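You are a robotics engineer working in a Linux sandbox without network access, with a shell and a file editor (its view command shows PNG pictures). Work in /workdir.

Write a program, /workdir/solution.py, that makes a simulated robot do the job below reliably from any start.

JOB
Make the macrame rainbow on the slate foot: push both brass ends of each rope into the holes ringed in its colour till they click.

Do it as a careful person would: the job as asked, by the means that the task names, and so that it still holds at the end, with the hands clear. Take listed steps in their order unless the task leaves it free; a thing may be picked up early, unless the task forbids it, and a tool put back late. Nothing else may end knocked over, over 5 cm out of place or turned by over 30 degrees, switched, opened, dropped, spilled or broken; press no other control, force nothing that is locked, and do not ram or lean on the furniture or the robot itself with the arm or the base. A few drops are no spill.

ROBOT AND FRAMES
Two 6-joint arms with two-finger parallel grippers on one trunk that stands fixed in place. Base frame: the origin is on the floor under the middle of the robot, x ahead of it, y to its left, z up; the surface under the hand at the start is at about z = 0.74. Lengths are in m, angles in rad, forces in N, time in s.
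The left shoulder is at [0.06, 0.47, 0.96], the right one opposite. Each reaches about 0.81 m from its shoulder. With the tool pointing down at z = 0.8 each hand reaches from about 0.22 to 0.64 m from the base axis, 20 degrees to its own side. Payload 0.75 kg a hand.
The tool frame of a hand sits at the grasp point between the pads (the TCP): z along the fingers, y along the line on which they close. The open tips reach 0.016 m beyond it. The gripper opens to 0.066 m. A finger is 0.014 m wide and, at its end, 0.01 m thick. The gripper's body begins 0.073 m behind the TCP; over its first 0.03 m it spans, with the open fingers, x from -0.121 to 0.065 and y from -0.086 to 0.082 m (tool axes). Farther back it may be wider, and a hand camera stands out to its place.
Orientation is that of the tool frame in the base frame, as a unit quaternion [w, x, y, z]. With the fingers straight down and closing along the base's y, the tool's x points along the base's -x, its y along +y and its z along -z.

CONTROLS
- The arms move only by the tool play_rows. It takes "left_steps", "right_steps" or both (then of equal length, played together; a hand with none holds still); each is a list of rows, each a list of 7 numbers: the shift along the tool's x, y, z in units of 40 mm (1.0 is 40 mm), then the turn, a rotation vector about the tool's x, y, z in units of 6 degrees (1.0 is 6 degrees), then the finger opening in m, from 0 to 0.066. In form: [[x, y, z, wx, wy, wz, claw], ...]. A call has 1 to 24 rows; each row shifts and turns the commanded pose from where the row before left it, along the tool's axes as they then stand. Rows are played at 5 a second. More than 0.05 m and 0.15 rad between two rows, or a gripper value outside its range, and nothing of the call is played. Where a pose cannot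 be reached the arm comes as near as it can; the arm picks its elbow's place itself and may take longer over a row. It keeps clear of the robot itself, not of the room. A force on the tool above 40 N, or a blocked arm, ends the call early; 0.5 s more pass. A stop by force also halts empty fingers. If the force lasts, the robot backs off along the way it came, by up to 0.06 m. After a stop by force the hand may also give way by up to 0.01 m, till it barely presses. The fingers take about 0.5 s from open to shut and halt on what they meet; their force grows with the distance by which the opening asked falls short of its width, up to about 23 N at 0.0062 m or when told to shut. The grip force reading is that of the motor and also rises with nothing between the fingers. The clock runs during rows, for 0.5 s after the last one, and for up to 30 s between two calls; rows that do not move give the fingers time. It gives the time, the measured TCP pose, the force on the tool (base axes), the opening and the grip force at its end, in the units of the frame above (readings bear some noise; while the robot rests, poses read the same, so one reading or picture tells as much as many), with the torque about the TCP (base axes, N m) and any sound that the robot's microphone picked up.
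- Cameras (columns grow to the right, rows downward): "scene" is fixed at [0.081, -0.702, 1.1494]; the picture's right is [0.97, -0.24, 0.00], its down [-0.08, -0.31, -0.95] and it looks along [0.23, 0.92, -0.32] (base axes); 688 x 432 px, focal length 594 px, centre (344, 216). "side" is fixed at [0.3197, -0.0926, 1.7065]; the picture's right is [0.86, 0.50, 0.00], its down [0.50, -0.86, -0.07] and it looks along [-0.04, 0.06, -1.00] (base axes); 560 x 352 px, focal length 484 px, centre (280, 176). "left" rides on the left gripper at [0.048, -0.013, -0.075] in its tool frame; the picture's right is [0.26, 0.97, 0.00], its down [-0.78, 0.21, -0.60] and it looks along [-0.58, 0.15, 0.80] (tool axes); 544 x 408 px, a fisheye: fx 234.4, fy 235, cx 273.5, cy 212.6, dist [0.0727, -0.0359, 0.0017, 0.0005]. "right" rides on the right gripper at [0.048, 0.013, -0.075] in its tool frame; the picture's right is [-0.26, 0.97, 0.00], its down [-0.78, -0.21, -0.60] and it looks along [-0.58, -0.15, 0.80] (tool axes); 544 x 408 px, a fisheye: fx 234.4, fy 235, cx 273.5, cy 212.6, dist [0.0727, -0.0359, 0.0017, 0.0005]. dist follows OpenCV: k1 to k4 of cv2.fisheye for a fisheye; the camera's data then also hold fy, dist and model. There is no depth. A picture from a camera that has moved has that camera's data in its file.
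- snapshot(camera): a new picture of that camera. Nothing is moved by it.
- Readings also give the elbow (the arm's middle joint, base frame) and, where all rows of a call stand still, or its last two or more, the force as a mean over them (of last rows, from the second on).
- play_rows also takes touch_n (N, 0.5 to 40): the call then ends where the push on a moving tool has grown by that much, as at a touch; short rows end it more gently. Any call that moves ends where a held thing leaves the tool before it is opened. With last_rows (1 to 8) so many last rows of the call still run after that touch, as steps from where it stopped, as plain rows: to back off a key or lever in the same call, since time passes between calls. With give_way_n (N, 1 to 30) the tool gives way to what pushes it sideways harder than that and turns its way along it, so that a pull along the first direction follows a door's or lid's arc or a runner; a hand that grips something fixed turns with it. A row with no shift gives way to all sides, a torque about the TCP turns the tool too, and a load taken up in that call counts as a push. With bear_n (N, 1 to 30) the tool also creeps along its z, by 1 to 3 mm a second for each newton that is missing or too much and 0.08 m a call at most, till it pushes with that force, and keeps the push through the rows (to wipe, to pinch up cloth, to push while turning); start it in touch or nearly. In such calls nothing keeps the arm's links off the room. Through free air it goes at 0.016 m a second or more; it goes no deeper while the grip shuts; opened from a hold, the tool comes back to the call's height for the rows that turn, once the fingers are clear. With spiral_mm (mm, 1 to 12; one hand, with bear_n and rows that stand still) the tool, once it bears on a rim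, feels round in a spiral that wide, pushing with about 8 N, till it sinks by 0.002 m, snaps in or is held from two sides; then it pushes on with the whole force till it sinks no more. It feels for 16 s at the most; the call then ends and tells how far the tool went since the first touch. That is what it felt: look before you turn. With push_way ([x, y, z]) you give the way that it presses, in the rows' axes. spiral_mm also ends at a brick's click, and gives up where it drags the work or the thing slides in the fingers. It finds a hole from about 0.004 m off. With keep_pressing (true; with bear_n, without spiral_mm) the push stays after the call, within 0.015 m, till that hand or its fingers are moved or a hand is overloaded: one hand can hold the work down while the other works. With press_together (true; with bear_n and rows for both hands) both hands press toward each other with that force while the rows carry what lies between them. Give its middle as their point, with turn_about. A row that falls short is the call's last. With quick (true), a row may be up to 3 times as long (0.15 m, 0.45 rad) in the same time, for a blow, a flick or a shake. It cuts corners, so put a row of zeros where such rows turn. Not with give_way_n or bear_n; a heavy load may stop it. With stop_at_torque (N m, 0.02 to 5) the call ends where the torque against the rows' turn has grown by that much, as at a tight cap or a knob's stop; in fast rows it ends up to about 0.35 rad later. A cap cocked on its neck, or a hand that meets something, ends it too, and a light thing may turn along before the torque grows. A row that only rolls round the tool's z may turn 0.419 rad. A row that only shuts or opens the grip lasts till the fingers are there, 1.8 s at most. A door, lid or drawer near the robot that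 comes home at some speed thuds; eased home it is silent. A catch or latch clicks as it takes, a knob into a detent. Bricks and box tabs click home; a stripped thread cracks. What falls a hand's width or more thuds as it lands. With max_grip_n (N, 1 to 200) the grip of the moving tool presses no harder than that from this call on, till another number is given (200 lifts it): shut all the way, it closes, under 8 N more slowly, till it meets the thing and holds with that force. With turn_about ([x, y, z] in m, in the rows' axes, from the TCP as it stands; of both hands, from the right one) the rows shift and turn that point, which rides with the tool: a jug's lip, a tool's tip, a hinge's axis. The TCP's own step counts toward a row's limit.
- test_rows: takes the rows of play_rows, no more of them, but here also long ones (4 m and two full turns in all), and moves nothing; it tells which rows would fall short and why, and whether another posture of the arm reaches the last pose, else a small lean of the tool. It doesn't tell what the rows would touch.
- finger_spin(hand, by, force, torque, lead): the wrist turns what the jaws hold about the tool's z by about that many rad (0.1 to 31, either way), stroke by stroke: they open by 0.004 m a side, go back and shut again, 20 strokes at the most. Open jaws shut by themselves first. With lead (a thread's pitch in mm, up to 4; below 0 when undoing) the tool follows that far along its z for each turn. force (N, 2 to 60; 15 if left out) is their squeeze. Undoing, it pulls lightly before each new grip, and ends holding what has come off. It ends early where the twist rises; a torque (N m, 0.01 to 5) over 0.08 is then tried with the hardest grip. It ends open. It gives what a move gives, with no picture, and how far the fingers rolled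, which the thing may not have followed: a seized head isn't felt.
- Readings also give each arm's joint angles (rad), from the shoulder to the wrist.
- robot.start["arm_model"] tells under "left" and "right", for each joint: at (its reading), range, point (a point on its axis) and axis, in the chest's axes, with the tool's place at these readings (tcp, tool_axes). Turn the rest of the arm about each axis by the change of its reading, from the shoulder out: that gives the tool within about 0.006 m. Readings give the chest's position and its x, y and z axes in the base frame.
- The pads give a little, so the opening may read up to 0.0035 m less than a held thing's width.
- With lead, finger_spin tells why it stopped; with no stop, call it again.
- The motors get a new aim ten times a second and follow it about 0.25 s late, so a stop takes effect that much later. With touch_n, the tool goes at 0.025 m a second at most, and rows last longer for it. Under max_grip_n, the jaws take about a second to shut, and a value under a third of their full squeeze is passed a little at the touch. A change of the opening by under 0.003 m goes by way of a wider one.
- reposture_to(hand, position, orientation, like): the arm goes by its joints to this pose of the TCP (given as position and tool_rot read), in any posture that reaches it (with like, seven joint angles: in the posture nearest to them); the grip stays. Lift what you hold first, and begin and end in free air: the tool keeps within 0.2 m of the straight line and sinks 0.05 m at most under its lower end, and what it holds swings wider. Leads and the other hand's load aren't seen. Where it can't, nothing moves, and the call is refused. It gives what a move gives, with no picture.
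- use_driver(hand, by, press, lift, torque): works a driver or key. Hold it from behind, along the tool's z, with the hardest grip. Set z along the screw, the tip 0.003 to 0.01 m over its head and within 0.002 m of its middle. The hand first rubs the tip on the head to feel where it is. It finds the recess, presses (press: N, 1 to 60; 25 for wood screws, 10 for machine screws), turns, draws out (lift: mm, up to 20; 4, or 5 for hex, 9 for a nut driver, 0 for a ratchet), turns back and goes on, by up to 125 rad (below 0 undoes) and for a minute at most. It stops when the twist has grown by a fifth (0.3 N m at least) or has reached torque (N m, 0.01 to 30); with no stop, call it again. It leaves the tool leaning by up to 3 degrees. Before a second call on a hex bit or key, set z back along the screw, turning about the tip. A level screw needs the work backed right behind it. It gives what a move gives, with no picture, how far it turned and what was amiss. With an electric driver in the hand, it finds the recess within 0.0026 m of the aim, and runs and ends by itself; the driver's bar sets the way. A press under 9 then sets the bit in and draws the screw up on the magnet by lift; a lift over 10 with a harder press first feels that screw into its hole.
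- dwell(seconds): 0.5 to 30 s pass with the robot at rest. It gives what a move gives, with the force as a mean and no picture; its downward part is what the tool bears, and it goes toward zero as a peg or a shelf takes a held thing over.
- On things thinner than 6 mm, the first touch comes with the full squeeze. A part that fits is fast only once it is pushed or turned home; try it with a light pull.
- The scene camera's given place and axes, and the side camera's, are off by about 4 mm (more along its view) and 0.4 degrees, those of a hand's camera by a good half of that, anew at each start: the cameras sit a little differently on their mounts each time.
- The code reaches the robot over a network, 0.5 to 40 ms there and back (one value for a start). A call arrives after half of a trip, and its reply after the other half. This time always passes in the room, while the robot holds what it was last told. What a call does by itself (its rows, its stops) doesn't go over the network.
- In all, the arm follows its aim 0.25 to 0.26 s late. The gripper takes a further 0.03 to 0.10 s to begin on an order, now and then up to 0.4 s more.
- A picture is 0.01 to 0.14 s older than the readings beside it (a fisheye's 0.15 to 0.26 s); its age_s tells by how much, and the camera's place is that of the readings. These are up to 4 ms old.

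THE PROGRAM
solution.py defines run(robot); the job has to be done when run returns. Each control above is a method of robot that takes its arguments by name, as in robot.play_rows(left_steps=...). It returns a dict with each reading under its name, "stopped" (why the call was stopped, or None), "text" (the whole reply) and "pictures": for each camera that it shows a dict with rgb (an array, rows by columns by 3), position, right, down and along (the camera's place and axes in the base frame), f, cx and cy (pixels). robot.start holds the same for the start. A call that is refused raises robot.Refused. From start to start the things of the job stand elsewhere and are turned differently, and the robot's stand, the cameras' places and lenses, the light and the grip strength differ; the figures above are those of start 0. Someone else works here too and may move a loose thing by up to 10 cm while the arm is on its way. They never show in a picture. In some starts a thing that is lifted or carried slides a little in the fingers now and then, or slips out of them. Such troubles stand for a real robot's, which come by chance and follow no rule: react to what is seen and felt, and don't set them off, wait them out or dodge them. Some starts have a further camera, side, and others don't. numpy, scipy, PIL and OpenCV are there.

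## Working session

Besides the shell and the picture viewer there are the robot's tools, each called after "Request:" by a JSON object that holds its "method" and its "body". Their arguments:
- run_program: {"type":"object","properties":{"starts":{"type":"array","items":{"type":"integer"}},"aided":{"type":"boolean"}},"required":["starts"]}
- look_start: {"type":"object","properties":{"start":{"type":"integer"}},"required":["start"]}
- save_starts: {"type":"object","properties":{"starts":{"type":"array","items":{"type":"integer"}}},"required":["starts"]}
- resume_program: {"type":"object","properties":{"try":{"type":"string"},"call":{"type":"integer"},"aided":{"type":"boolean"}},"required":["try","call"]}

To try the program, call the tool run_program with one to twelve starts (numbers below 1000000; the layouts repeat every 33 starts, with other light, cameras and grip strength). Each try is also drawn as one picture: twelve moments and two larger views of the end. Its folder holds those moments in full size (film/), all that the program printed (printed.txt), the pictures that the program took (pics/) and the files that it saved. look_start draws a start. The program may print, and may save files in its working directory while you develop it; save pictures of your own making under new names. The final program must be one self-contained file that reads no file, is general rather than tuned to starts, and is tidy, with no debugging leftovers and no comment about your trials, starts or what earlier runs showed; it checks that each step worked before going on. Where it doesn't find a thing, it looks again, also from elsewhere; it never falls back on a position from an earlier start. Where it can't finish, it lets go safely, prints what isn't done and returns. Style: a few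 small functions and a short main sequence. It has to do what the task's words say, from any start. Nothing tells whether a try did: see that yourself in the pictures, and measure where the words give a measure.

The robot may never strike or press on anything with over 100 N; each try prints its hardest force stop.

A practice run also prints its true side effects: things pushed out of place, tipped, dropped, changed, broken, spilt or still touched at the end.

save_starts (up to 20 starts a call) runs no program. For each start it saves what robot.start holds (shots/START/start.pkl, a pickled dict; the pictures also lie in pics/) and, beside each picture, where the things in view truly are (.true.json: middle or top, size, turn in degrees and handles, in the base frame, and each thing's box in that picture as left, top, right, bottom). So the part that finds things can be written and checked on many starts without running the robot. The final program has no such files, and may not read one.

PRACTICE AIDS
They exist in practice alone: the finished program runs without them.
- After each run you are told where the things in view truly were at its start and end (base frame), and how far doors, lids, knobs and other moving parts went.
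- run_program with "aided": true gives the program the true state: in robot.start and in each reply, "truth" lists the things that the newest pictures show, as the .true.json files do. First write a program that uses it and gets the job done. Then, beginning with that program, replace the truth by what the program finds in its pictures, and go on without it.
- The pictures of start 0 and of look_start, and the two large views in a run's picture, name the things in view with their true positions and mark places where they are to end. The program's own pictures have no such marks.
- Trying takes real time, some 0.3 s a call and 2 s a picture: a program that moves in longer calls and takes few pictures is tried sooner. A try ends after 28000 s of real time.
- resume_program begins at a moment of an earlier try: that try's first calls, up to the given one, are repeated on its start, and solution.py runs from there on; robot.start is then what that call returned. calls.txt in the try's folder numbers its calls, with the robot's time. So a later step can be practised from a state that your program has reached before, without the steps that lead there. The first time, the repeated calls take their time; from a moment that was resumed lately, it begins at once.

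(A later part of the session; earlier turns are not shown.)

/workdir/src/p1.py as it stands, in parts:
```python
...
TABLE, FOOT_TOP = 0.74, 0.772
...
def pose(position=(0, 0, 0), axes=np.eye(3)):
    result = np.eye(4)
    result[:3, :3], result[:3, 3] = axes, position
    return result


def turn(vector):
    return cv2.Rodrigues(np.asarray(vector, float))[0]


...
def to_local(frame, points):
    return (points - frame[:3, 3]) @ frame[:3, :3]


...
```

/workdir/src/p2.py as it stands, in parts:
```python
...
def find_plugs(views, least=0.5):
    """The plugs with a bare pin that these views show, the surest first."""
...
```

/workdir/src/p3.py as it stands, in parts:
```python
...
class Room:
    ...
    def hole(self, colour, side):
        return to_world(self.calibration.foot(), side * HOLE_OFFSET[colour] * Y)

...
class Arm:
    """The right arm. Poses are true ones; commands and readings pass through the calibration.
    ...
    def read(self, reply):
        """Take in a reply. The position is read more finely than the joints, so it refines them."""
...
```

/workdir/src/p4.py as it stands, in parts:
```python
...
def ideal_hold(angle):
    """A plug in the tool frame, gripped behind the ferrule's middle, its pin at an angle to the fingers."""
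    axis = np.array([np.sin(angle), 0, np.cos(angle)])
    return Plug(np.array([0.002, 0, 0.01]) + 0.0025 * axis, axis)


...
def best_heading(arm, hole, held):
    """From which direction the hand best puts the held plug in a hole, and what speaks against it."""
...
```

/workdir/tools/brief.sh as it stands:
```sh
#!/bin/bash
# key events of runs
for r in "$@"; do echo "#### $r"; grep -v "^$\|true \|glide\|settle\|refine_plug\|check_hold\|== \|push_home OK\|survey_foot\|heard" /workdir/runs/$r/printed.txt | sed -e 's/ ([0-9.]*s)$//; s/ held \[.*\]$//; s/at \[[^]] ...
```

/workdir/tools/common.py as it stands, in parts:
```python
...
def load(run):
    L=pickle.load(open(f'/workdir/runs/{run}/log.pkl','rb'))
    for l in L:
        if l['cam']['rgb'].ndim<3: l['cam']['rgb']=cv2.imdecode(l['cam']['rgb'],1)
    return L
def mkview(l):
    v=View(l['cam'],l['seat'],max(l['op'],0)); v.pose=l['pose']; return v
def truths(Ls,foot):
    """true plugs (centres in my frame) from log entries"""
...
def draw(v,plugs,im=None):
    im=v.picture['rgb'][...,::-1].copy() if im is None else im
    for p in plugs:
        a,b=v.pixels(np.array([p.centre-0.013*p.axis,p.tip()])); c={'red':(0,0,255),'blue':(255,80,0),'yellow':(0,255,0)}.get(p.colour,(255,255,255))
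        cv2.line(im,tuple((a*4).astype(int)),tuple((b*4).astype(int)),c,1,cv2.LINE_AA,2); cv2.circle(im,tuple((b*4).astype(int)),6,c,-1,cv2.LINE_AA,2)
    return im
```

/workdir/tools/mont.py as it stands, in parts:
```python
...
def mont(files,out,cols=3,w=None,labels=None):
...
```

View /workdir/view/a.png

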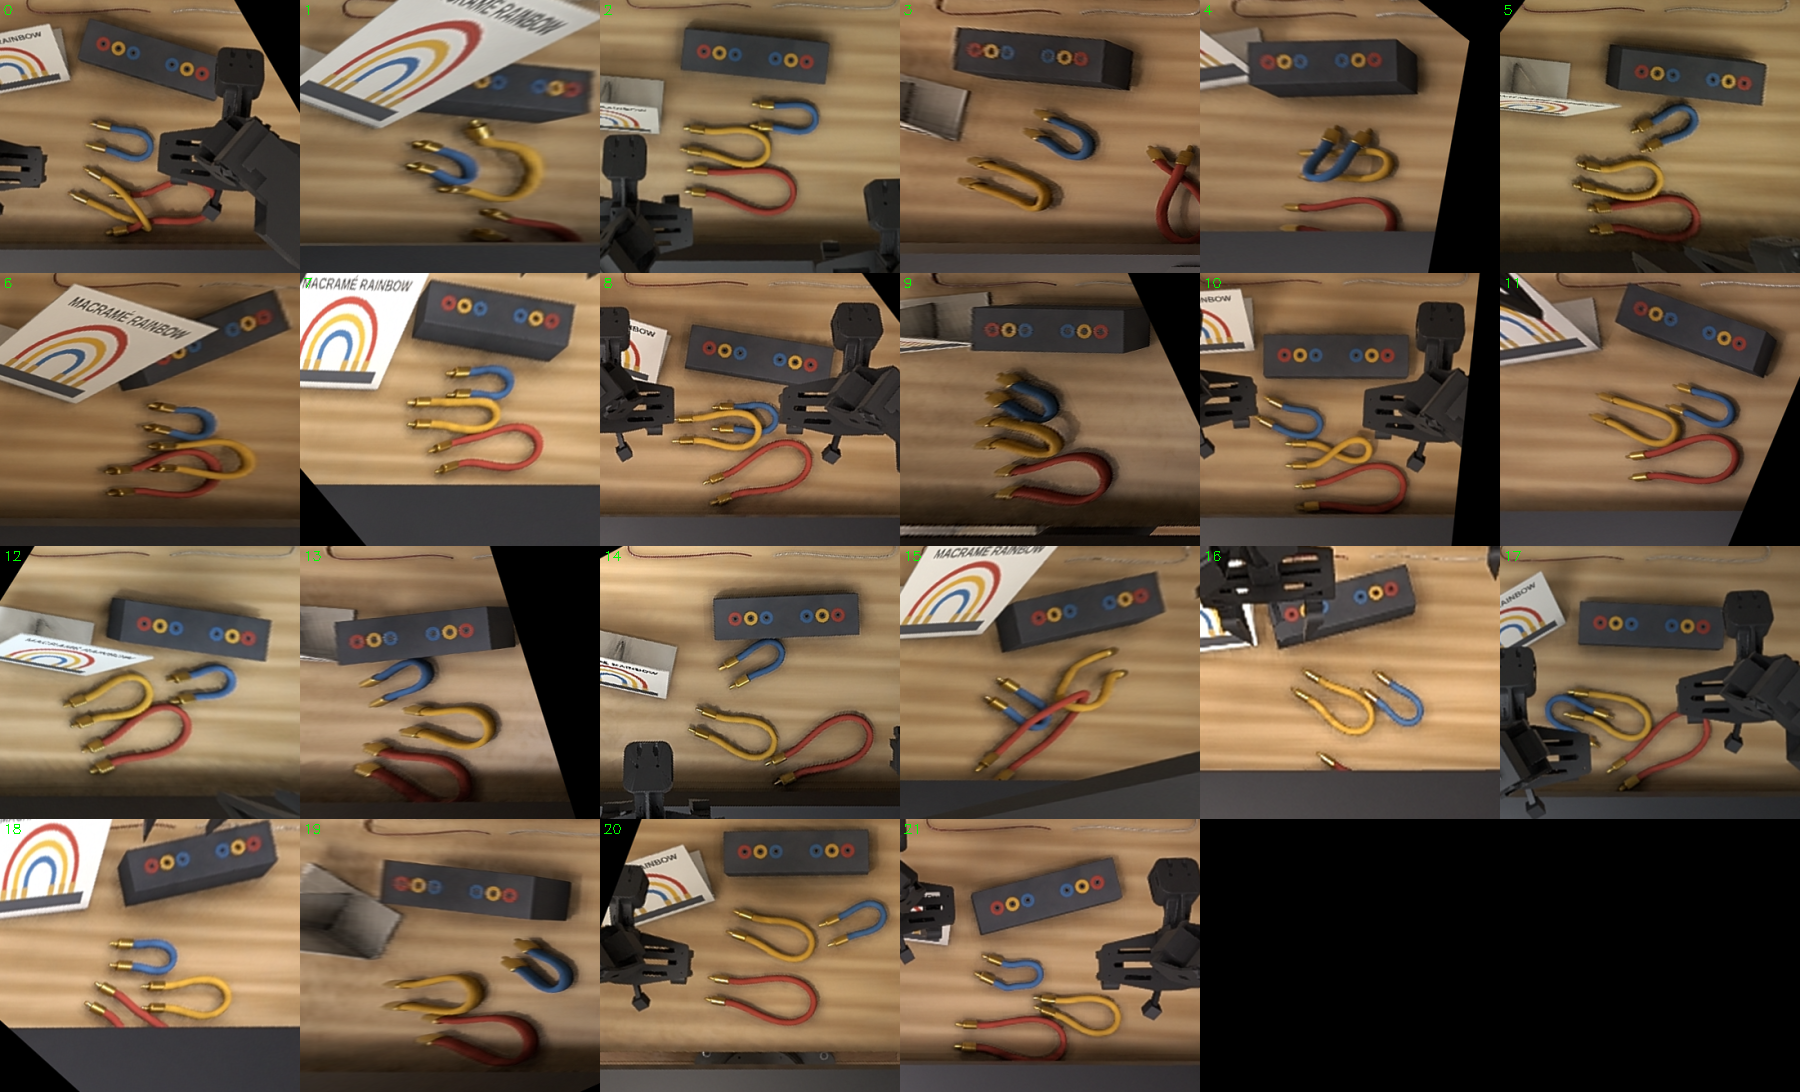

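```bash
cd /workdir && python - <<'E'
import json,glob,numpy as np
for s in range(22):
    T={}
    for f in glob.glob(f'/workdir/shots/{s}/pics/*.true.json'):
        for t in json.load(open(f))['things']:
            T[(t['name'],tuple(t['centre']))]=t
    out=[]
    for c in ('red','yellow','blue'):
        out.append(c[0]+':'+' '.join('(%d,%d,%d|%d)'%(t['centre'][0]*1000,t['centre'][1]*1000,t['centre'][2]*1000-740,t['tilt']) for k,t in T.items() if k[0]==c+' rope brass end'))
    r=[t for k,t in T.items() if k[0]=='red rope']
    f=[t for k,t in T.items() if 'slate' in k[0]][0]; cd=[t for k,t in T.items() if 'card' in k[0]][0]
    print(s,*out,'Rc',[ [int(v*1000) for v in c[:2]] for c in r[0]['corners']] if r else None,'F',[int(v*1000) for v in f['centre'][:2]],int(f['yaw']),'C',[int(v*1000) for v in cd['centre'][:2]],int(cd['yaw']))
E
```

```text
0 r:(198,-15,8|88) (264,-19,8|90) y:(260,57,8|88) (305,31,8|90) b:(352,25,8|90) (391,16,8|90) Rc [[201, -32], [237, -188], [285, -173], [263, -37]] F [508, -80] -107 C [504, 179] -79
1 r:(193,-146,8|90) (230,-160,8|90) y:(274,-80,8|90) (384,-127,10|97) b:(315,-22,8|88) (355,-33,8|90) Rc [[125, -300], [173, -319], [224, -177], [187, -162]] F [448, -142] -95 C [468, 118] -110
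2 r:(262,28,8|90) (301,25,8|90) y:(338,36,8|90) (377,30,8|90) b:(382,-94,8|90) (421,-96,8|90) Rc [[233, -138], [283, -145], [299, 7], [260, 10]] F [512, -80] -96 C [425, 189] -95
3 r:(338,-266,9|82) (335,-325,9|73) y:(283,78,8|89) (321,60,8|89) b:(373,-42,8|90) (408,-61,8|90) Rc [[187, -309], [191, -358], [318, -324], [325, -279]] F [504, -80] -95 C [431, 202] -104
4 r:(200,29,8|90) (240,27,8|90) y:(296,-3,8|90) (338,0,8|91) b:(375,-47,9|74) (370,-103,9|70) Rc [[186, -139], [237, -142], [239, 9], [199, 11]] F [488, -61] -88 C [513, 193] -81
5 r:(199,9,8|90) (238,14,8|90) y:(277,42,8|90) (316,34,8|90) b:(351,-82,8|90) (388,-65,8|90) Rc [[201, -9], [194, -159], [244, -157], [240, -4]] F [488, -136] -96 C [466, 168] -96
6 r:(221,-6,8|90) (260,-1,8|90) y:(265,-79,8|90) (305,-79,8|89) b:(337,-71,8|90) (377,-79,8|90) Rc [[223, -24], [236, -174], [286, -168], [262, -19]] F [490, -129] -68 C [460, 148] -108
7 r:(256,-63,8|90) (294,-50,8|90) y:(337,-13,8|90) (377,-12,8|90) b:(391,-85,8|90) (431,-83,8|90) Rc [[262, -80], [279, -230], [328, -219], [299, -68]] F [515, -139] -100 C [456, 158] -92
8 r:(203,-25,8|90) (240,-11,8|90) y:(311,45,8|90) (351,47,8|90) b:(333,-28,8|90) (373,-28,8|90) Rc [[209, -42], [257, -185], [305, -167], [246, -28]] F [461, -93] -99 C [488, 177] -107
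9 r:(221,-2,8|90) (261,0,8|90) y:(311,37,8|90) (350,38,8|90) b:(394,19,8|90) (428,-1,8|90) Rc [[222, -20], [221, -170], [271, -169], [262, -18]] F [525, -122] -91 C [529, 144] -85
10 r:(190,0,8|90) (229,5,8|90) y:(265,21,8|90) (305,21,8|90) b:(346,81,8|90) (382,63,8|90) Rc [[192, -18], [204, -168], [254, -162], [231, -13]] F [462, -52] -90 C [518, 200] -86
11 r:(244,-54,8|90) (283,-50,8|90) y:(353,19,8|90) (391,6,8|90) b:(407,-137,8|90) (369,-123,8|90) Rc [[246, -72], [257, -223], [308, -217], [285, -68]] F [506, -170] -110 C [514, 127] -81
12 r:(213,19,8|90) (249,35,8|90) y:(294,55,8|90) (331,68,8|90) b:(337,-129,8|90) (376,-121,8|90) Rc [[220, 3], [273, -138], [320, -118], [256, 18]] F [467, -130] -98 C [445, 134] -100
13 r:(217,69,8|90) (254,54,8|90) y:(284,-12,8|90) (323,-17,8|90) b:(338,44,8|90) (374,62,8|90) Rc [[151, -86], [199, -105], [248, 38], [211, 52]] F [460, -58] -84 C [464, 206] -94
14 r:(190,-135,8|90) (226,-118,8|90) y:(276,23,8|90) (314,10,8|90) b:(367,-51,8|90) (402,-32,8|90) Rc [[197, -151], [256, -290], [302, -268], [233, -134]] F [490, -135] -88 C [406, 171] -102
15 r:(193,16,8|89) (223,44,9|81) y:(385,-202,9|69) (426,-184,9|78) b:(335,26,8|88) (369,4,8|90) Rc [[205, 3], [322, -108], [336, -92], [235, 31]] F [493, -115] -78 C [506, 149] -87
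16 r:(194,-10,8|90) (227,-33,8|90) y:(347,14,8|90) (381,-6,8|90) b:(345,-113,8|90) (377,-136,8|90) Rc [[92, -143], [132, -172], [217, -48], [184, -25]] F [500, -63] -76 C [475, 197] -84
17 r:(188,-33,8|90) (221,-10,8|90) y:(313,68,8|90) (355,60,8|89) b:(315,12,9|92) (264,36,8|90) Rc [[199, -48], [278, -176], [320, -148], [231, -25]] F [475, -72] -92 C [475, 193] -60
18 r:(267,27,8|90) (303,9,8|90) y:(265,-79,8|90) (305,-79,8|90) b:(343,-20,8|90) (383,-22,8|90) Rc [[156, -98], [197, -126], [294, -7], [259, 11]] F [518, -153] -78 C [489, 143] -84
19 r:(219,-40,8|90) (258,-48,8|90) y:(280,23,8|90) (319,21,8|90) b:(358,-189,8|90) (391,-211,8|90) Rc [[181, -205], [231, -214], [255, -66], [216, -58]] F [487, -148] -96 C [454, 145] -120
20 r:(291,-10,8|90) (330,-17,8|90) y:(411,-49,8|90) (449,-61,8|90) b:(398,-234,8|90) (435,-219,8|90) Rc [[259, -176], [309, -184], [327, -34], [288, -28]] F [558, -161] -89 C [490, 101] -72
21 r:(202,83,8|90) (241,81,8|90) y:(268,-62,8|90) (289,-62,8|90) b:(328,48,8|89) (361,34,8|90) Rc [[184, -85], [235, -89], [240, 63], [201, 65]] F [473, -62] -76 C [447, 208] -97
```

```bash
cd /workdir && for r in 015_start1 018_start2 019_start2 020_start2 021_start2 022_start2 023_start2; do echo "== $r: $(grep -h '^ORDER\|for colour in' runs/$r/solution.py | tr '\n' ';' | cut -c1-260)"; done; tools/brief.sh 018_start2 019_start2 | head -60
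```

```text
== 015_start1: 
== 018_start2:     ropes = np.stack([at(view.like[colour], behind, np.tile([-2.5, 2.5], 2)).mean(1) for colour in HOLE_OFFSET], 1);        coloured = sum(view.like[colour] for colour in HOLE_OFFSET);        self.seated = {colour: set() for colour in HOLE_OFFSET};    for colo
== 019_start2:     ropes = np.stack([at(view.like[colour], behind, np.tile([-2.5, 2.5], 2)).mean(1) for colour in HOLE_OFFSET], 1);        coloured = sum(view.like[colour] for colour in HOLE_OFFSET);        self.seated = {colour: set() for colour in HOLE_OFFSET};    for colo
== 020_start2:     ropes = np.stack([at(view.like[colour], behind, np.tile([-2.5, 2.5], 2)).mean(1) for colour in HOLE_OFFSET], 1);        coloured = sum(view.like[colour] for colour in HOLE_OFFSET);        self.seated = {colour: set() for colour in HOLE_OFFSET};    for colo
== 021_start2:     ropes = np.stack([at(view.like[colour], behind, np.tile([-2.5, 2.5], 2)).mean(1) for colour in HOLE_OFFSET], 1);        coloured = sum(view.like[colour] for colour in HOLE_OFFSET);        self.seated = {colour: set() for colour in HOLE_OFFSET};    for colo
== 022_start2:     ropes = np.stack([at(view.like[colour], behind, np.tile([-2.5, 2.5], 2)).mean(1) for colour in HOLE_OFFSET], 1);        coloured = sum(view.like[colour] for colour in HOLE_OFFSET);        self.seated = {colour: set() for colour in HOLE_OFFSET};    for colo
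== 023_start2:     ropes = np.stack([at(view.like[colour], behind, np.tile([-2.5, 2.5], 2)).mean(1) for colour in HOLE_OFFSET], 1);        coloured = sum(view.like[colour] for colour in HOLE_OFFSET);        self.seated = {colour: set() for colour in HOLE_OFFSET};    for colo
#### 018_start2
[20 18s v6] plan_grasp red (foot [-0.222 0.075 -0.023]) ax [ 0.12 0.99 -0.03] z [-0.01 0.45 -0.89] .030 wrist 1 side 1
[31 34s v7] pick_up held [ 0.2 -2.1 15.2] w 0.0141
Traceback (most recent call last):
 File "solution.py", line 1052, in run
 try: _run(G['robot'])
 ~~~~^^^^^^^^^^^^
 File "solution.py", line 973, in run
 held, heading = carry(arm, held, side)
 ~~~~~^^^^^^^^^^^^^^^^^
 File "solution.py", line 1034, in g
 t=time.time(); r=f(*a,**k); m=after(r,*a)
 ~^^^^^^^^
 File "solution.py", line 926, in carry
 arm.swing(shifted(front, 0.18 * Z), arm.choose_wrist([goal, front, shifted(front, 0.18 * Z)]))
 ~~~~~~~~~^^^^^^^^^^^^^^^^^^^^^^^^^^^^^^^^^^^^^^^^^^^^^^^^^^^^^^^^^^^^^^^^^^^^^^^^^^^^^^^^^^^^^
 File "solution.py", line 692, in swing
 return self.follow([q for q, after in zip(stops[1:], stops[2:])
 ~~~~~~~~~~~^^^^^^^^^^^^^^^^^^^^^^^^^^^^^^^^^^^^^^^^^^^^^
 File "solution.py", line 651, in follow
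 stopped = self.set_joints(q)["stopped"]
 ~~~~~~~~~~~~~~~^^^
 File "solution.py", line 646, in set_joints
 return self.read(self.robot.reposture_to(hand="right", position=tool[:3, 3].tolist(),
 ~~~~~~~~~~~~~~~~~~~~~~~^^^^^^^^^^^^^^^^^^^^^^^^^^^^^^^^^^^^^^^^^^^^^
 File "solution.py", line 991, in g
 r=f(**kw); s.n+=1; s.t=r.get('time_s',s.t)
Refused: it found no way there; nothing moved
#### 019_start2
[22 19s v6] plan_grasp red (foot [-0.222 0.075 -0.023]) ax [ 0.13 0.99 -0.03] z [-0. 0.45 -0.89] .030 wrist 1 side 1
[34 36s v7] pick_up held [-0.5 -2.2 13.8] w 0.0144
[46 49s v11] carry heading 40
Traceback (most recent call last):
 File "solution.py", line 1062, in run
 try: _run(G['robot'])
 ~~~~^^^^^^^^^^^^
 File "solution.py", line 975, in run
 push_home(arm, held, side, heading)
 ~~~~~~~~~^^^^^^^^^^^^^^^^^^^^^^^^^^
 File "solution.py", line 1035, in g
 t=time.time(); r=f(*a,**k); m=after(r,*a)
 ~^^^^^^^^
 File "solution.py", line 956, in push_home
 raise Trouble("the pin did not go home")
<run_path>.Trouble: the pin did not go home
```

View /workdir/runs/024_start8/film.png

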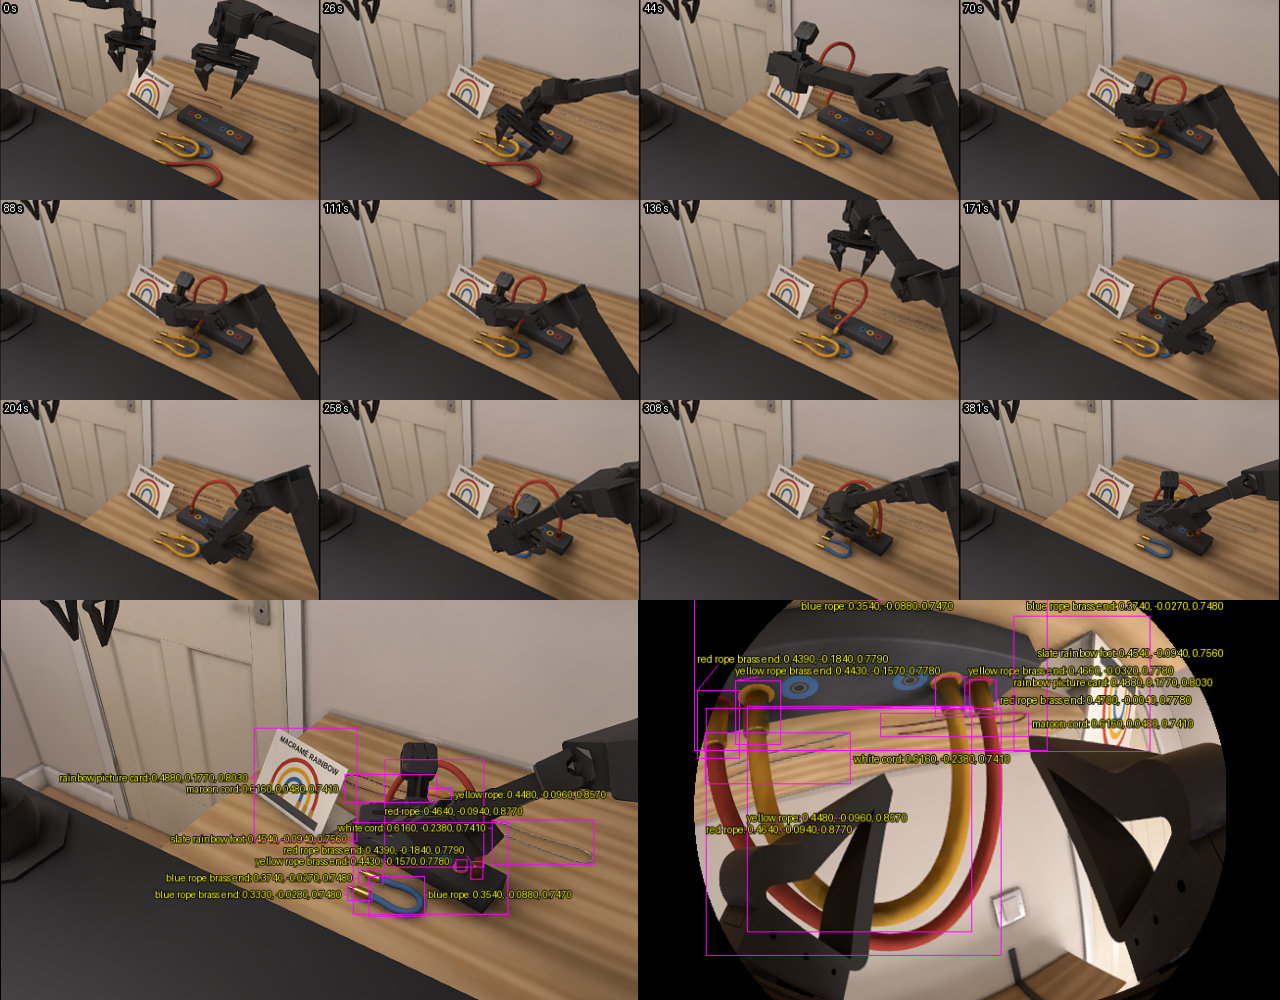

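```bash
cd /workdir && cat > tools/fake.py <<'E'
exec(open('/workdir/tools/common.py').read())
import json
def things(s):
    T={}
    for f in glob.glob(f'/workdir/shots/{s}/pics/*.true.json'):
        for t in json.load(open(f))['things']: T[(t['name'],tuple(t['centre']))]=t
    return list(T.values())
class R: pass
def fake_arm(s):
    r=R(); r.start=pickle.load(open(f'/workdir/shots/{s}/start.pkl','rb')); arm=Arm(r); T=things(s)
    f=[t for t in T if 'slate' in t['name']][0]; c=[t for t in T if 'card' in t['name']][0]
    arm.calibration.x[18:]=[*f['centre'][:2],np.radians((f['yaw']+180)%180-90)]
    arm.room.card=pose((*c['centre'][:2],TABLE),turn(Z*np.radians((c['yaw']+180)%180-90)))
    return arm
E
cat > tools/t11.py <<'E'
exec(open('/workdir/tools/fake.py').read())
for s in range(22):
    arm=fake_arm(s); out=[]
    for col,side in (('red',1),('red',-1),('yellow',1),('yellow',-1)):
        arm.room.seated={'blue':{1,-1},'yellow':{1,-1} if col=='red' else set(),'red':set()}
        o=[]
        for ang in (42,50,58,66):
            c,h=best_heading(arm,arm.room.hole(col,side),ideal_hold(np.radians(ang)))
            o.append('   --  ' if h is None else '%3.0f/%.1f'%(np.degrees(h-arm.calibration.x[-1]),c))
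        out.append(' '.join(o))
    print('%2d'%s,' | '.join(out))
E
python tools/t11.py; tools/brief.sh 024_start0; grep "survey_foot\|pick_up" runs/024_start0/printed.txt
```

```text
 0    --      --      --      --   |  32/0.6  28/0.5  24/0.5  20/0.4 |    --      --      --      --   |  32/0.6  28/0.5  24/0.5  20/0.4
 1    --      --    -4/0.8 -12/0.5 |  20/0.9  28/0.5  24/0.5  20/0.4 | -12/1.2 -12/0.9 -12/0.6 -12/0.5 |  24/0.8  28/0.5  24/0.5  20/0.4
 2    --      --      --      --   |  20/0.9  28/0.5  24/0.5  20/0.4 |    --      --     0/1.0   0/0.8 |  24/0.8  28/0.5  24/0.5  20/0.4
 3    --      --      --      --   |  20/0.9  28/0.5  24/0.5  20/0.4 |    --    -8/1.0  -8/0.7  -4/0.7 |  24/0.8  28/0.5  24/0.5  20/0.4
 4    --      --    -4/0.8   0/0.8 |  16/1.0  24/0.6  24/0.5  20/0.4 | -12/1.2 -12/0.9 -12/0.6  -8/0.5 |  20/0.9  24/0.6  24/0.5  20/0.4
 5 -12/1.2 -12/0.9  -8/0.7  -8/0.5 |  20/0.9  28/0.5  24/0.5  20/0.4 | -28/0.7 -28/0.5 -24/0.5 -20/0.4 |  20/0.9  28/0.5  24/0.5  20/0.4
 6 -28/0.7 -24/0.6 -24/0.5 -20/0.4 |  32/0.6  28/0.5  24/0.5  20/0.4 | -32/0.6 -28/0.5 -24/0.5 -20/0.4 |  32/0.6  28/0.5  24/0.5  20/0.4
 7    --      --      --     4/1.0 |  20/0.9  28/0.5  24/0.5  20/0.4 | -20/1.0 -16/0.7 -12/0.6 -12/0.5 |  24/0.8  28/0.5  24/0.5  20/0.4
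 8    --      --    -4/0.8   0/0.8 |  28/0.7  28/0.5  24/0.5  20/0.4 | -16/1.0 -16/0.7 -12/0.6  -8/0.5 |  28/0.7  28/0.5  24/0.5  20/0.4
 9 -12/1.2 -12/0.9 -12/0.6  -8/0.5 |  12/1.2  24/0.6  24/0.5  20/0.4 | -20/0.9 -20/0.6 -20/0.5 -16/0.4 |  16/1.0  20/0.6  24/0.5  20/0.4
10    --      --     0/1.0   0/0.8 |  20/0.9  28/0.5  24/0.5  20/0.4 | -12/1.2 -12/0.9 -12/0.6  -8/0.5 |  24/0.8  28/0.5  24/0.5  20/0.4
11    --      --    -4/0.8   0/0.8 |  32/0.6  28/0.5  24/0.5  20/0.4 | -20/0.9 -16/0.7 -16/0.6 -12/0.5 |  32/0.6  28/0.5  24/0.5  20/0.4
12    --      --      --      --   |  24/0.8  28/0.5  24/0.5  20/0.4 |    --      --     0/1.0   0/0.8 |  24/0.8  28/0.5  24/0.5  20/0.4
13 -12/1.2 -12/0.9 -12/0.6  -8/0.5 |  16/1.0  28/0.5  24/0.5  20/0.4 | -20/0.9 -20/0.6 -20/0.5 -16/0.4 |  16/1.0  24/0.6  24/0.5  20/0.4
14 -28/0.7 -28/0.5 -12/0.6 -12/0.5 |    --    28/0.5  24/0.5  20/0.4 | -32/0.6 -28/0.5 -24/0.5 -20/0.4 |  12/1.2  28/0.5  24/0.5  20/0.4
15 -32/0.6 -28/0.5 -24/0.5 -20/0.4 |  36/0.6  28/0.5  24/0.5  20/0.4 | -32/0.6 -28/0.5 -24/0.5 -20/0.4 |  40/0.7  32/0.6  24/0.5  20/0.4
16 -16/1.0 -20/0.7 -16/0.6 -16/0.4 |  40/0.7  32/0.6  24/0.5  20/0.4 | -24/0.8 -28/0.6 -24/0.5 -20/0.4 |  40/0.7  36/0.6  24/0.5  20/0.4
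17    --      --    -4/0.8   0/0.8 |  20/0.9  28/0.5  24/0.5  20/0.4 | -16/1.2 -16/0.8 -12/0.6  -8/0.5 |  24/0.8  28/0.5  24/0.5  20/0.4
18 -32/0.6 -28/0.5 -24/0.5 -20/0.4 |  32/0.6  28/0.5  24/0.5  20/0.4 | -32/0.6 -28/0.5 -24/0.5 -20/0.4 |  36/0.6  28/0.5  24/0.5  20/0.4
19 -24/0.8 -20/0.6   0/1.0   0/0.8 |  16/1.0  28/0.5  24/0.5  20/0.4 | -32/0.6 -28/0.5 -24/0.5 -16/0.4 |  20/0.9  28/0.5  24/0.5  20/0.4
20    --      --     0/1.0  -4/0.7 |  40/0.7  32/0.6  24/0.5  20/0.4 |    --    -8/1.0  -8/0.7  -8/0.5 |    --    36/0.6  24/0.5  20/0.4
21 -16/1.1 -20/0.6 -20/0.5 -16/0.4 |  40/0.7  32/0.6  24/0.5  20/0.4 | -28/0.7 -28/0.5 -24/0.5 -20/0.4 |    --    36/0.6  24/0.5  20/0.4
#### 024_start0
[25 23s v7] plan_grasp red (foot [-0.25 -0.018 -0.025]) ax [-0.03 1. -0. ] z [-0.18 0.46 -0.87] .023 wrist 1 side 1
[36 41s v8] pick_up held [-6.4 4.6 17.7] w 0.0130
red rope: the hole is out of reach
[52 58s v12] plan_grasp none
red rope: no end of the rope can be gripped
[65 72s v16] plan_grasp none
red rope: no end of the rope can be gripped
SEATED {'blue': set(), 'yellow': set(), 'red': set()}
[12 11s v3] survey_foot foot [ 0.4971 -0.0744 -0.28  ] card [[0.51, 0.2], [0.94, -0.34]] (14.5s)
[12 11s v3] == pick_up ['red']
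[36 41s v8] pick_up held [-6.4  4.6 17.7] w 0.0130 (49.5s)
[40 48s v8] == pick_up ['red']
[52 58s v12] == pick_up ['red']
```

```bash
cd /workdir && cat > tools/t11.py <<'E'
exec(open('/workdir/tools/fake.py').read())
for s in range(22):
    arm=fake_arm(s); out=[]
    for col,side in (('red',1),('yellow',1),('yellow',-1),('blue',-1)):
        arm.room.seated={'red':{1,-1} if col!='red' else set(),'yellow':{1,-1} if col=='blue' else set(),'blue':set()}
        o=[]
        for ang in (42,50,58,66):
            c,h=best_heading(arm,arm.room.hole(col,side),ideal_hold(np.radians(ang)))
            o.append('   --  ' if h is None else '%3.0f/%.1f'%(np.degrees(h-arm.calibration.x[-1]),c))
        out.append(' '.join(o))
    print('%2d'%s,' | '.join(out))
E
python tools/t11.py
```

```text
 0  24/0.4  16/0.3  16/0.3  20/0.3 |  32/0.6  28/0.5  24/0.5  20/0.4 | -32/0.6 -28/0.5 -24/0.5 -20/0.4 | -32/0.6 -28/0.5 -24/0.5 -20/0.4
 1  12/0.2   8/0.1   0/0.0   0/0.0 |  32/0.6  28/0.5  24/0.5  20/0.4 | -32/0.6 -28/0.5 -24/0.5 -20/0.4 | -32/0.6 -28/0.5 -24/0.5 -20/0.4
 2  20/0.4  20/0.3  20/0.3  20/0.3 |  32/0.6  28/0.5  24/0.5  20/0.4 | -32/0.6 -28/0.5 -24/0.5 -20/0.4 | -32/0.6 -28/0.5 -24/0.5 -20/0.4
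 3  12/0.2  12/0.2  12/0.2  12/0.2 |  32/0.6  28/0.5  24/0.5  20/0.4 | -32/0.6 -28/0.5 -24/0.5 -20/0.4 | -32/0.6 -28/0.5 -24/0.5 -20/0.4
 4   0/0.0   0/0.0   0/0.0   0/0.0 |  32/0.6  28/0.5  24/0.5  20/0.4 | -32/0.6 -28/0.5 -24/0.5 -20/0.4 | -32/0.6 -28/0.5 -24/0.5 -20/0.4
 5   0/0.0   0/0.0   0/0.0   0/0.0 |  32/0.6  28/0.5  24/0.5  20/0.4 | -32/0.6 -28/0.5 -24/0.5 -20/0.4 | -32/0.6 -28/0.5 -24/0.5 -20/0.4
 6   0/0.0   0/0.0   0/0.0   0/0.0 |  40/0.7  36/0.6  24/0.5  20/0.4 | -32/0.6 -28/0.5 -24/0.5 -20/0.4 | -32/0.6 -28/0.5 -24/0.5 -20/0.4
 7   4/0.1   4/0.1   4/0.1   4/0.1 |  32/0.6  28/0.5  24/0.5  20/0.4 | -32/0.6 -28/0.5 -24/0.5 -20/0.4 | -32/0.6 -28/0.5 -24/0.5 -20/0.4
 8  12/0.2   4/0.1   0/0.0   0/0.0 |  32/0.6  28/0.5  24/0.5  20/0.4 | -32/0.6 -28/0.5 -24/0.5 -20/0.4 | -32/0.6 -28/0.5 -24/0.5 -20/0.4
 9   0/0.0   0/0.0   0/0.0   0/0.0 |  28/0.7  28/0.5  24/0.5  20/0.4 | -32/0.6 -28/0.5 -24/0.5 -20/0.4 | -32/0.6 -28/0.5 -24/0.5 -20/0.4
10   0/0.0   0/0.0   0/0.0   0/0.0 |  32/0.6  28/0.5  24/0.5  20/0.4 | -32/0.6 -28/0.5 -24/0.5 -20/0.4 | -32/0.6 -28/0.5 -24/0.5 -20/0.4
11   0/0.0   0/0.0   0/0.0   0/0.0 |  32/0.6  28/0.5  24/0.5  20/0.4 | -32/0.6 -28/0.5 -24/0.5 -20/0.4 | -32/0.6 -28/0.5 -24/0.5 -20/0.4
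12  36/0.6  28/0.5  24/0.4  20/0.3 |  32/0.6  28/0.5  24/0.5  20/0.4 | -32/0.6 -28/0.5 -24/0.5 -20/0.4 | -32/0.6 -28/0.5 -24/0.5 -20/0.4
13   0/0.0   0/0.0   0/0.0   0/0.0 |  32/0.6  28/0.5  24/0.5  20/0.4 | -32/0.6 -28/0.5 -24/0.5 -20/0.4 | -32/0.6 -28/0.5 -24/0.5 -20/0.4
14   0/0.0   0/0.0   0/0.0   0/0.0 |  24/0.8  24/0.6  24/0.5  20/0.4 | -32/0.6 -28/0.5 -24/0.5 -20/0.4 | -32/0.6 -28/0.5 -24/0.5 -20/0.4
15   0/0.0   0/0.0   0/0.0   0/0.0 |  16/1.0  16/0.7  24/0.5  20/0.4 | -32/0.6 -28/0.5 -24/0.5 -20/0.4 | -32/0.6 -28/0.5 -24/0.5 -20/0.4
16   0/0.0   0/0.0   0/0.0   0/0.0 |  20/0.9  16/0.7  24/0.5  20/0.4 | -32/0.6 -28/0.5 -24/0.5 -20/0.4 | -32/0.6 -28/0.5 -24/0.5 -20/0.4
17   0/0.0   0/0.0   0/0.0   0/0.0 |  32/0.6  28/0.5  24/0.5  20/0.4 | -32/0.6 -28/0.5 -24/0.5 -20/0.4 | -32/0.6 -28/0.5 -24/0.5 -20/0.4
18   0/0.0   0/0.0   0/0.0   0/0.0 |  12/1.2  12/0.9  24/0.5  20/0.4 | -32/0.6 -28/0.5 -24/0.5 -20/0.4 | -32/0.6 -28/0.5 -24/0.5 -20/0.4
19   0/0.0   4/0.1   0/0.0   4/0.1 |  32/0.6  28/0.5  24/0.5  20/0.4 | -32/0.6 -28/0.5 -24/0.5 -20/0.4 | -32/0.6 -28/0.5 -24/0.5 -20/0.4
20  16/0.3   8/0.1   4/0.1   0/0.0 |  24/0.8  20/0.6  24/0.5  20/0.4 | -32/0.6 -28/0.5 -24/0.5 -20/0.4 | -32/0.6 -28/0.5 -24/0.5 -20/0.4
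21   0/0.0   0/0.0   0/0.0   0/0.0 |  20/0.9  20/0.6  24/0.5  20/0.4 | -32/0.6 -28/0.5 -24/0.5 -20/0.4 | -32/0.6 -28/0.5 -24/0.5 -20/0.4
```

```bash
cd /workdir && cat > tools/t12.py <<'E'
exec(open('/workdir/tools/common.py').read())
# finder on logged surveys: t12.py RUN...   (pictures of faults go to view/a.png)
ims=[];labels=[];stat=[]
for run in sys.argv[1:]:
    L=load(run)
    for k,l in enumerate(L):
        if 'survey' not in l: continue
        views=[mkview(L[i]) for i in l['survey']]
        T=truths(L[:1]+L[1:2]+[L[i] for i in l['survey']],l['foot']); T=truths([dict(truth=[t for x in L[:k+1] for t in x['truth'] or [] if 'slate' in t['name']][-1:])]+[L[i] for i in l['survey']],l['foot'])
        free=[t for t in T if not(abs(t[1][2]-0.778)<0.004 and abs(to_local(l['foot'],t[1])[0])<0.004 and t[2] in(0,1,2,3,177,178,179,180))]
        t0=time.time(); P=find_plugs(views); out=[]; bad=False; hit=set()
        for p in P:
            d=[np.linalg.norm(p.centre+0.007*p.axis-t[1]) for t in T]; j=int(np.argmin(d))
            if d[j]<0.011:
                hit.add(j); tag='' if any(T[j] is f for f in free) else 'SEATED'
                out.append('%s%s%.2f(%.0f,%.0f°)%s'%(p.colour[0],'' if p.colour==T[j][0] else '!='+T[j][0][0],p.score,d[j]*1000,np.degrees(np.arccos(abs(p.axis[2])))-min(T[j][2],180-T[j][2]),tag))
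            else: out.append('GHOST %s%.2f z%.0f'%(p.colour[0],p.score,(p.centre[2]-TABLE)*1000)); bad=True
        want=[c for c in ('red','yellow','blue') if len(l['seated'][c])<2][0]
        miss=[t[0][0] for j,t in enumerate(T) if j not in hit and any(t is f for f in free) and t[0]==want]
        print(run,k,want+str(len(l['seated'][want])),len(views),'%.0fs'%(time.time()-t0),' '.join(out),'MISS '+''.join(miss) if miss else '')
        if bad or miss:
            for v,i in list(zip(views,l['survey']))[-3:]: ims.append(draw(v,P)); labels.append('%s %d'%(run,i))
if ims: mont(ims[:12],'/workdir/view/a.png',3,544,labels[:12])
E
python tools/t12.py 022_start2 024_start0 024_start5 024_start8 024_start20
```

```text
022_start2 6 red0 3 3s y0.85(1,-1°) r0.84(1,-1°) r0.81(2,-3°) b0.64(1,-2°) GHOST y0.62 z8 y!=b0.52(5,-3°) 
022_start2 16 red1 3 2s r0.84(2,-3°) b0.81(1,-6°) GHOST y0.66 z12 y0.65(1,-2°) GHOST y0.64 z21 GHOST y0.53 z49 
022_start2 21 yellow0 1 0s  MISS yy
022_start2 30 yellow1 3 3s y0.92(2,3°) b0.81(1,-6°) b0.79(4,-2°) 
022_start2 36 blue0 2 1s b0.78(2,-12°) GHOST b0.71 z41 b0.66(1,-11°) GHOST b0.56 z39 
022_start2 51 blue1 3 3s b0.65(3,2°) 
024_start0 7 red0 3 3s y0.77(1,2°) y0.77(2,-1°) r0.66(2,-2°) r0.63(2,-0°) GHOST y0.56 z72 
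024_start0 12 red0 3 3s y0.83(2,6°) y0.82(1,2°) y!=r0.62(2,2°) GHOST y0.55 z64 MISS r
024_start0 16 red0 3 3s y0.82(2,6°) y0.81(2,2°) y!=r0.61(2,1°) GHOST y0.51 z76 GHOST y0.51 z50 MISS r
024_start5 7 red0 3 3s y0.83(5,-2°) y0.81(2,-0°) r0.77(7,-6°) b0.65(4,-2°) b0.65(3,-2°) GHOST y0.59 z10 MISS r
024_start8 7 red0 3 3s r0.92(3,-3°) y0.91(4,-1°) r0.83(2,-3°) y0.75(4,-1°) GHOST y0.65 z9 GHOST y0.61 z9 
024_start8 21 red1 3 2s r0.89(2,-5°) y0.72(1,-1°) GHOST y0.70 z76 GHOST y0.65 z8 GHOST y0.60 z28 GHOST y0.58 z68 GHOST y0.57 z40 GHOST y0.54 z51 GHOST y0.54 z16 
024_start8 29 yellow0 2 2s y0.91(0,-0°) b0.84(1,-1°) GHOST y0.73 z19 GHOST y0.69 z9 GHOST y0.65 z9 GHOST y0.52 z13 GHOST y0.51 z18 GHOST y0.51 z35 GHOST y0.51 z62 MISS y
024_start8 38 yellow1 3 3s y0.86(1,2°) b0.83(1,-3°) b0.78(2,-1°) GHOST b0.51 z46 
024_start20 8 red0 3 3s r0.88(3,-2°) y0.87(2,-1°) r0.74(2,-1°) b0.73(2,-2°) GHOST y0.67 z9 b0.67(0,-4°) GHOST y0.61 z8 GHOST y0.60 z8 GHOST y0.50 z79 
024_start20 20 red1 4 3s r0.82(2,-7°) y0.78(1,-3°) b0.69(0,-2°) GHOST b0.67 z25 b0.61(1,-3°) GHOST y0.60 z7 GHOST y0.53 z25 GHOST y0.53 z7 
024_start20 27 yellow0 3 3s y0.89(1,-1°) y0.87(1,-1°) GHOST y0.75 z8 b0.70(1,-6°) GHOST y0.68 z8 GHOST y0.56 z8 r0.51(2,14°)SEATED 
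024_start20 41 yellow1 4 3s y0.93(0,2°) b0.84(1,-2°) b0.72(1,-24°) GHOST b0.64 z25 
```

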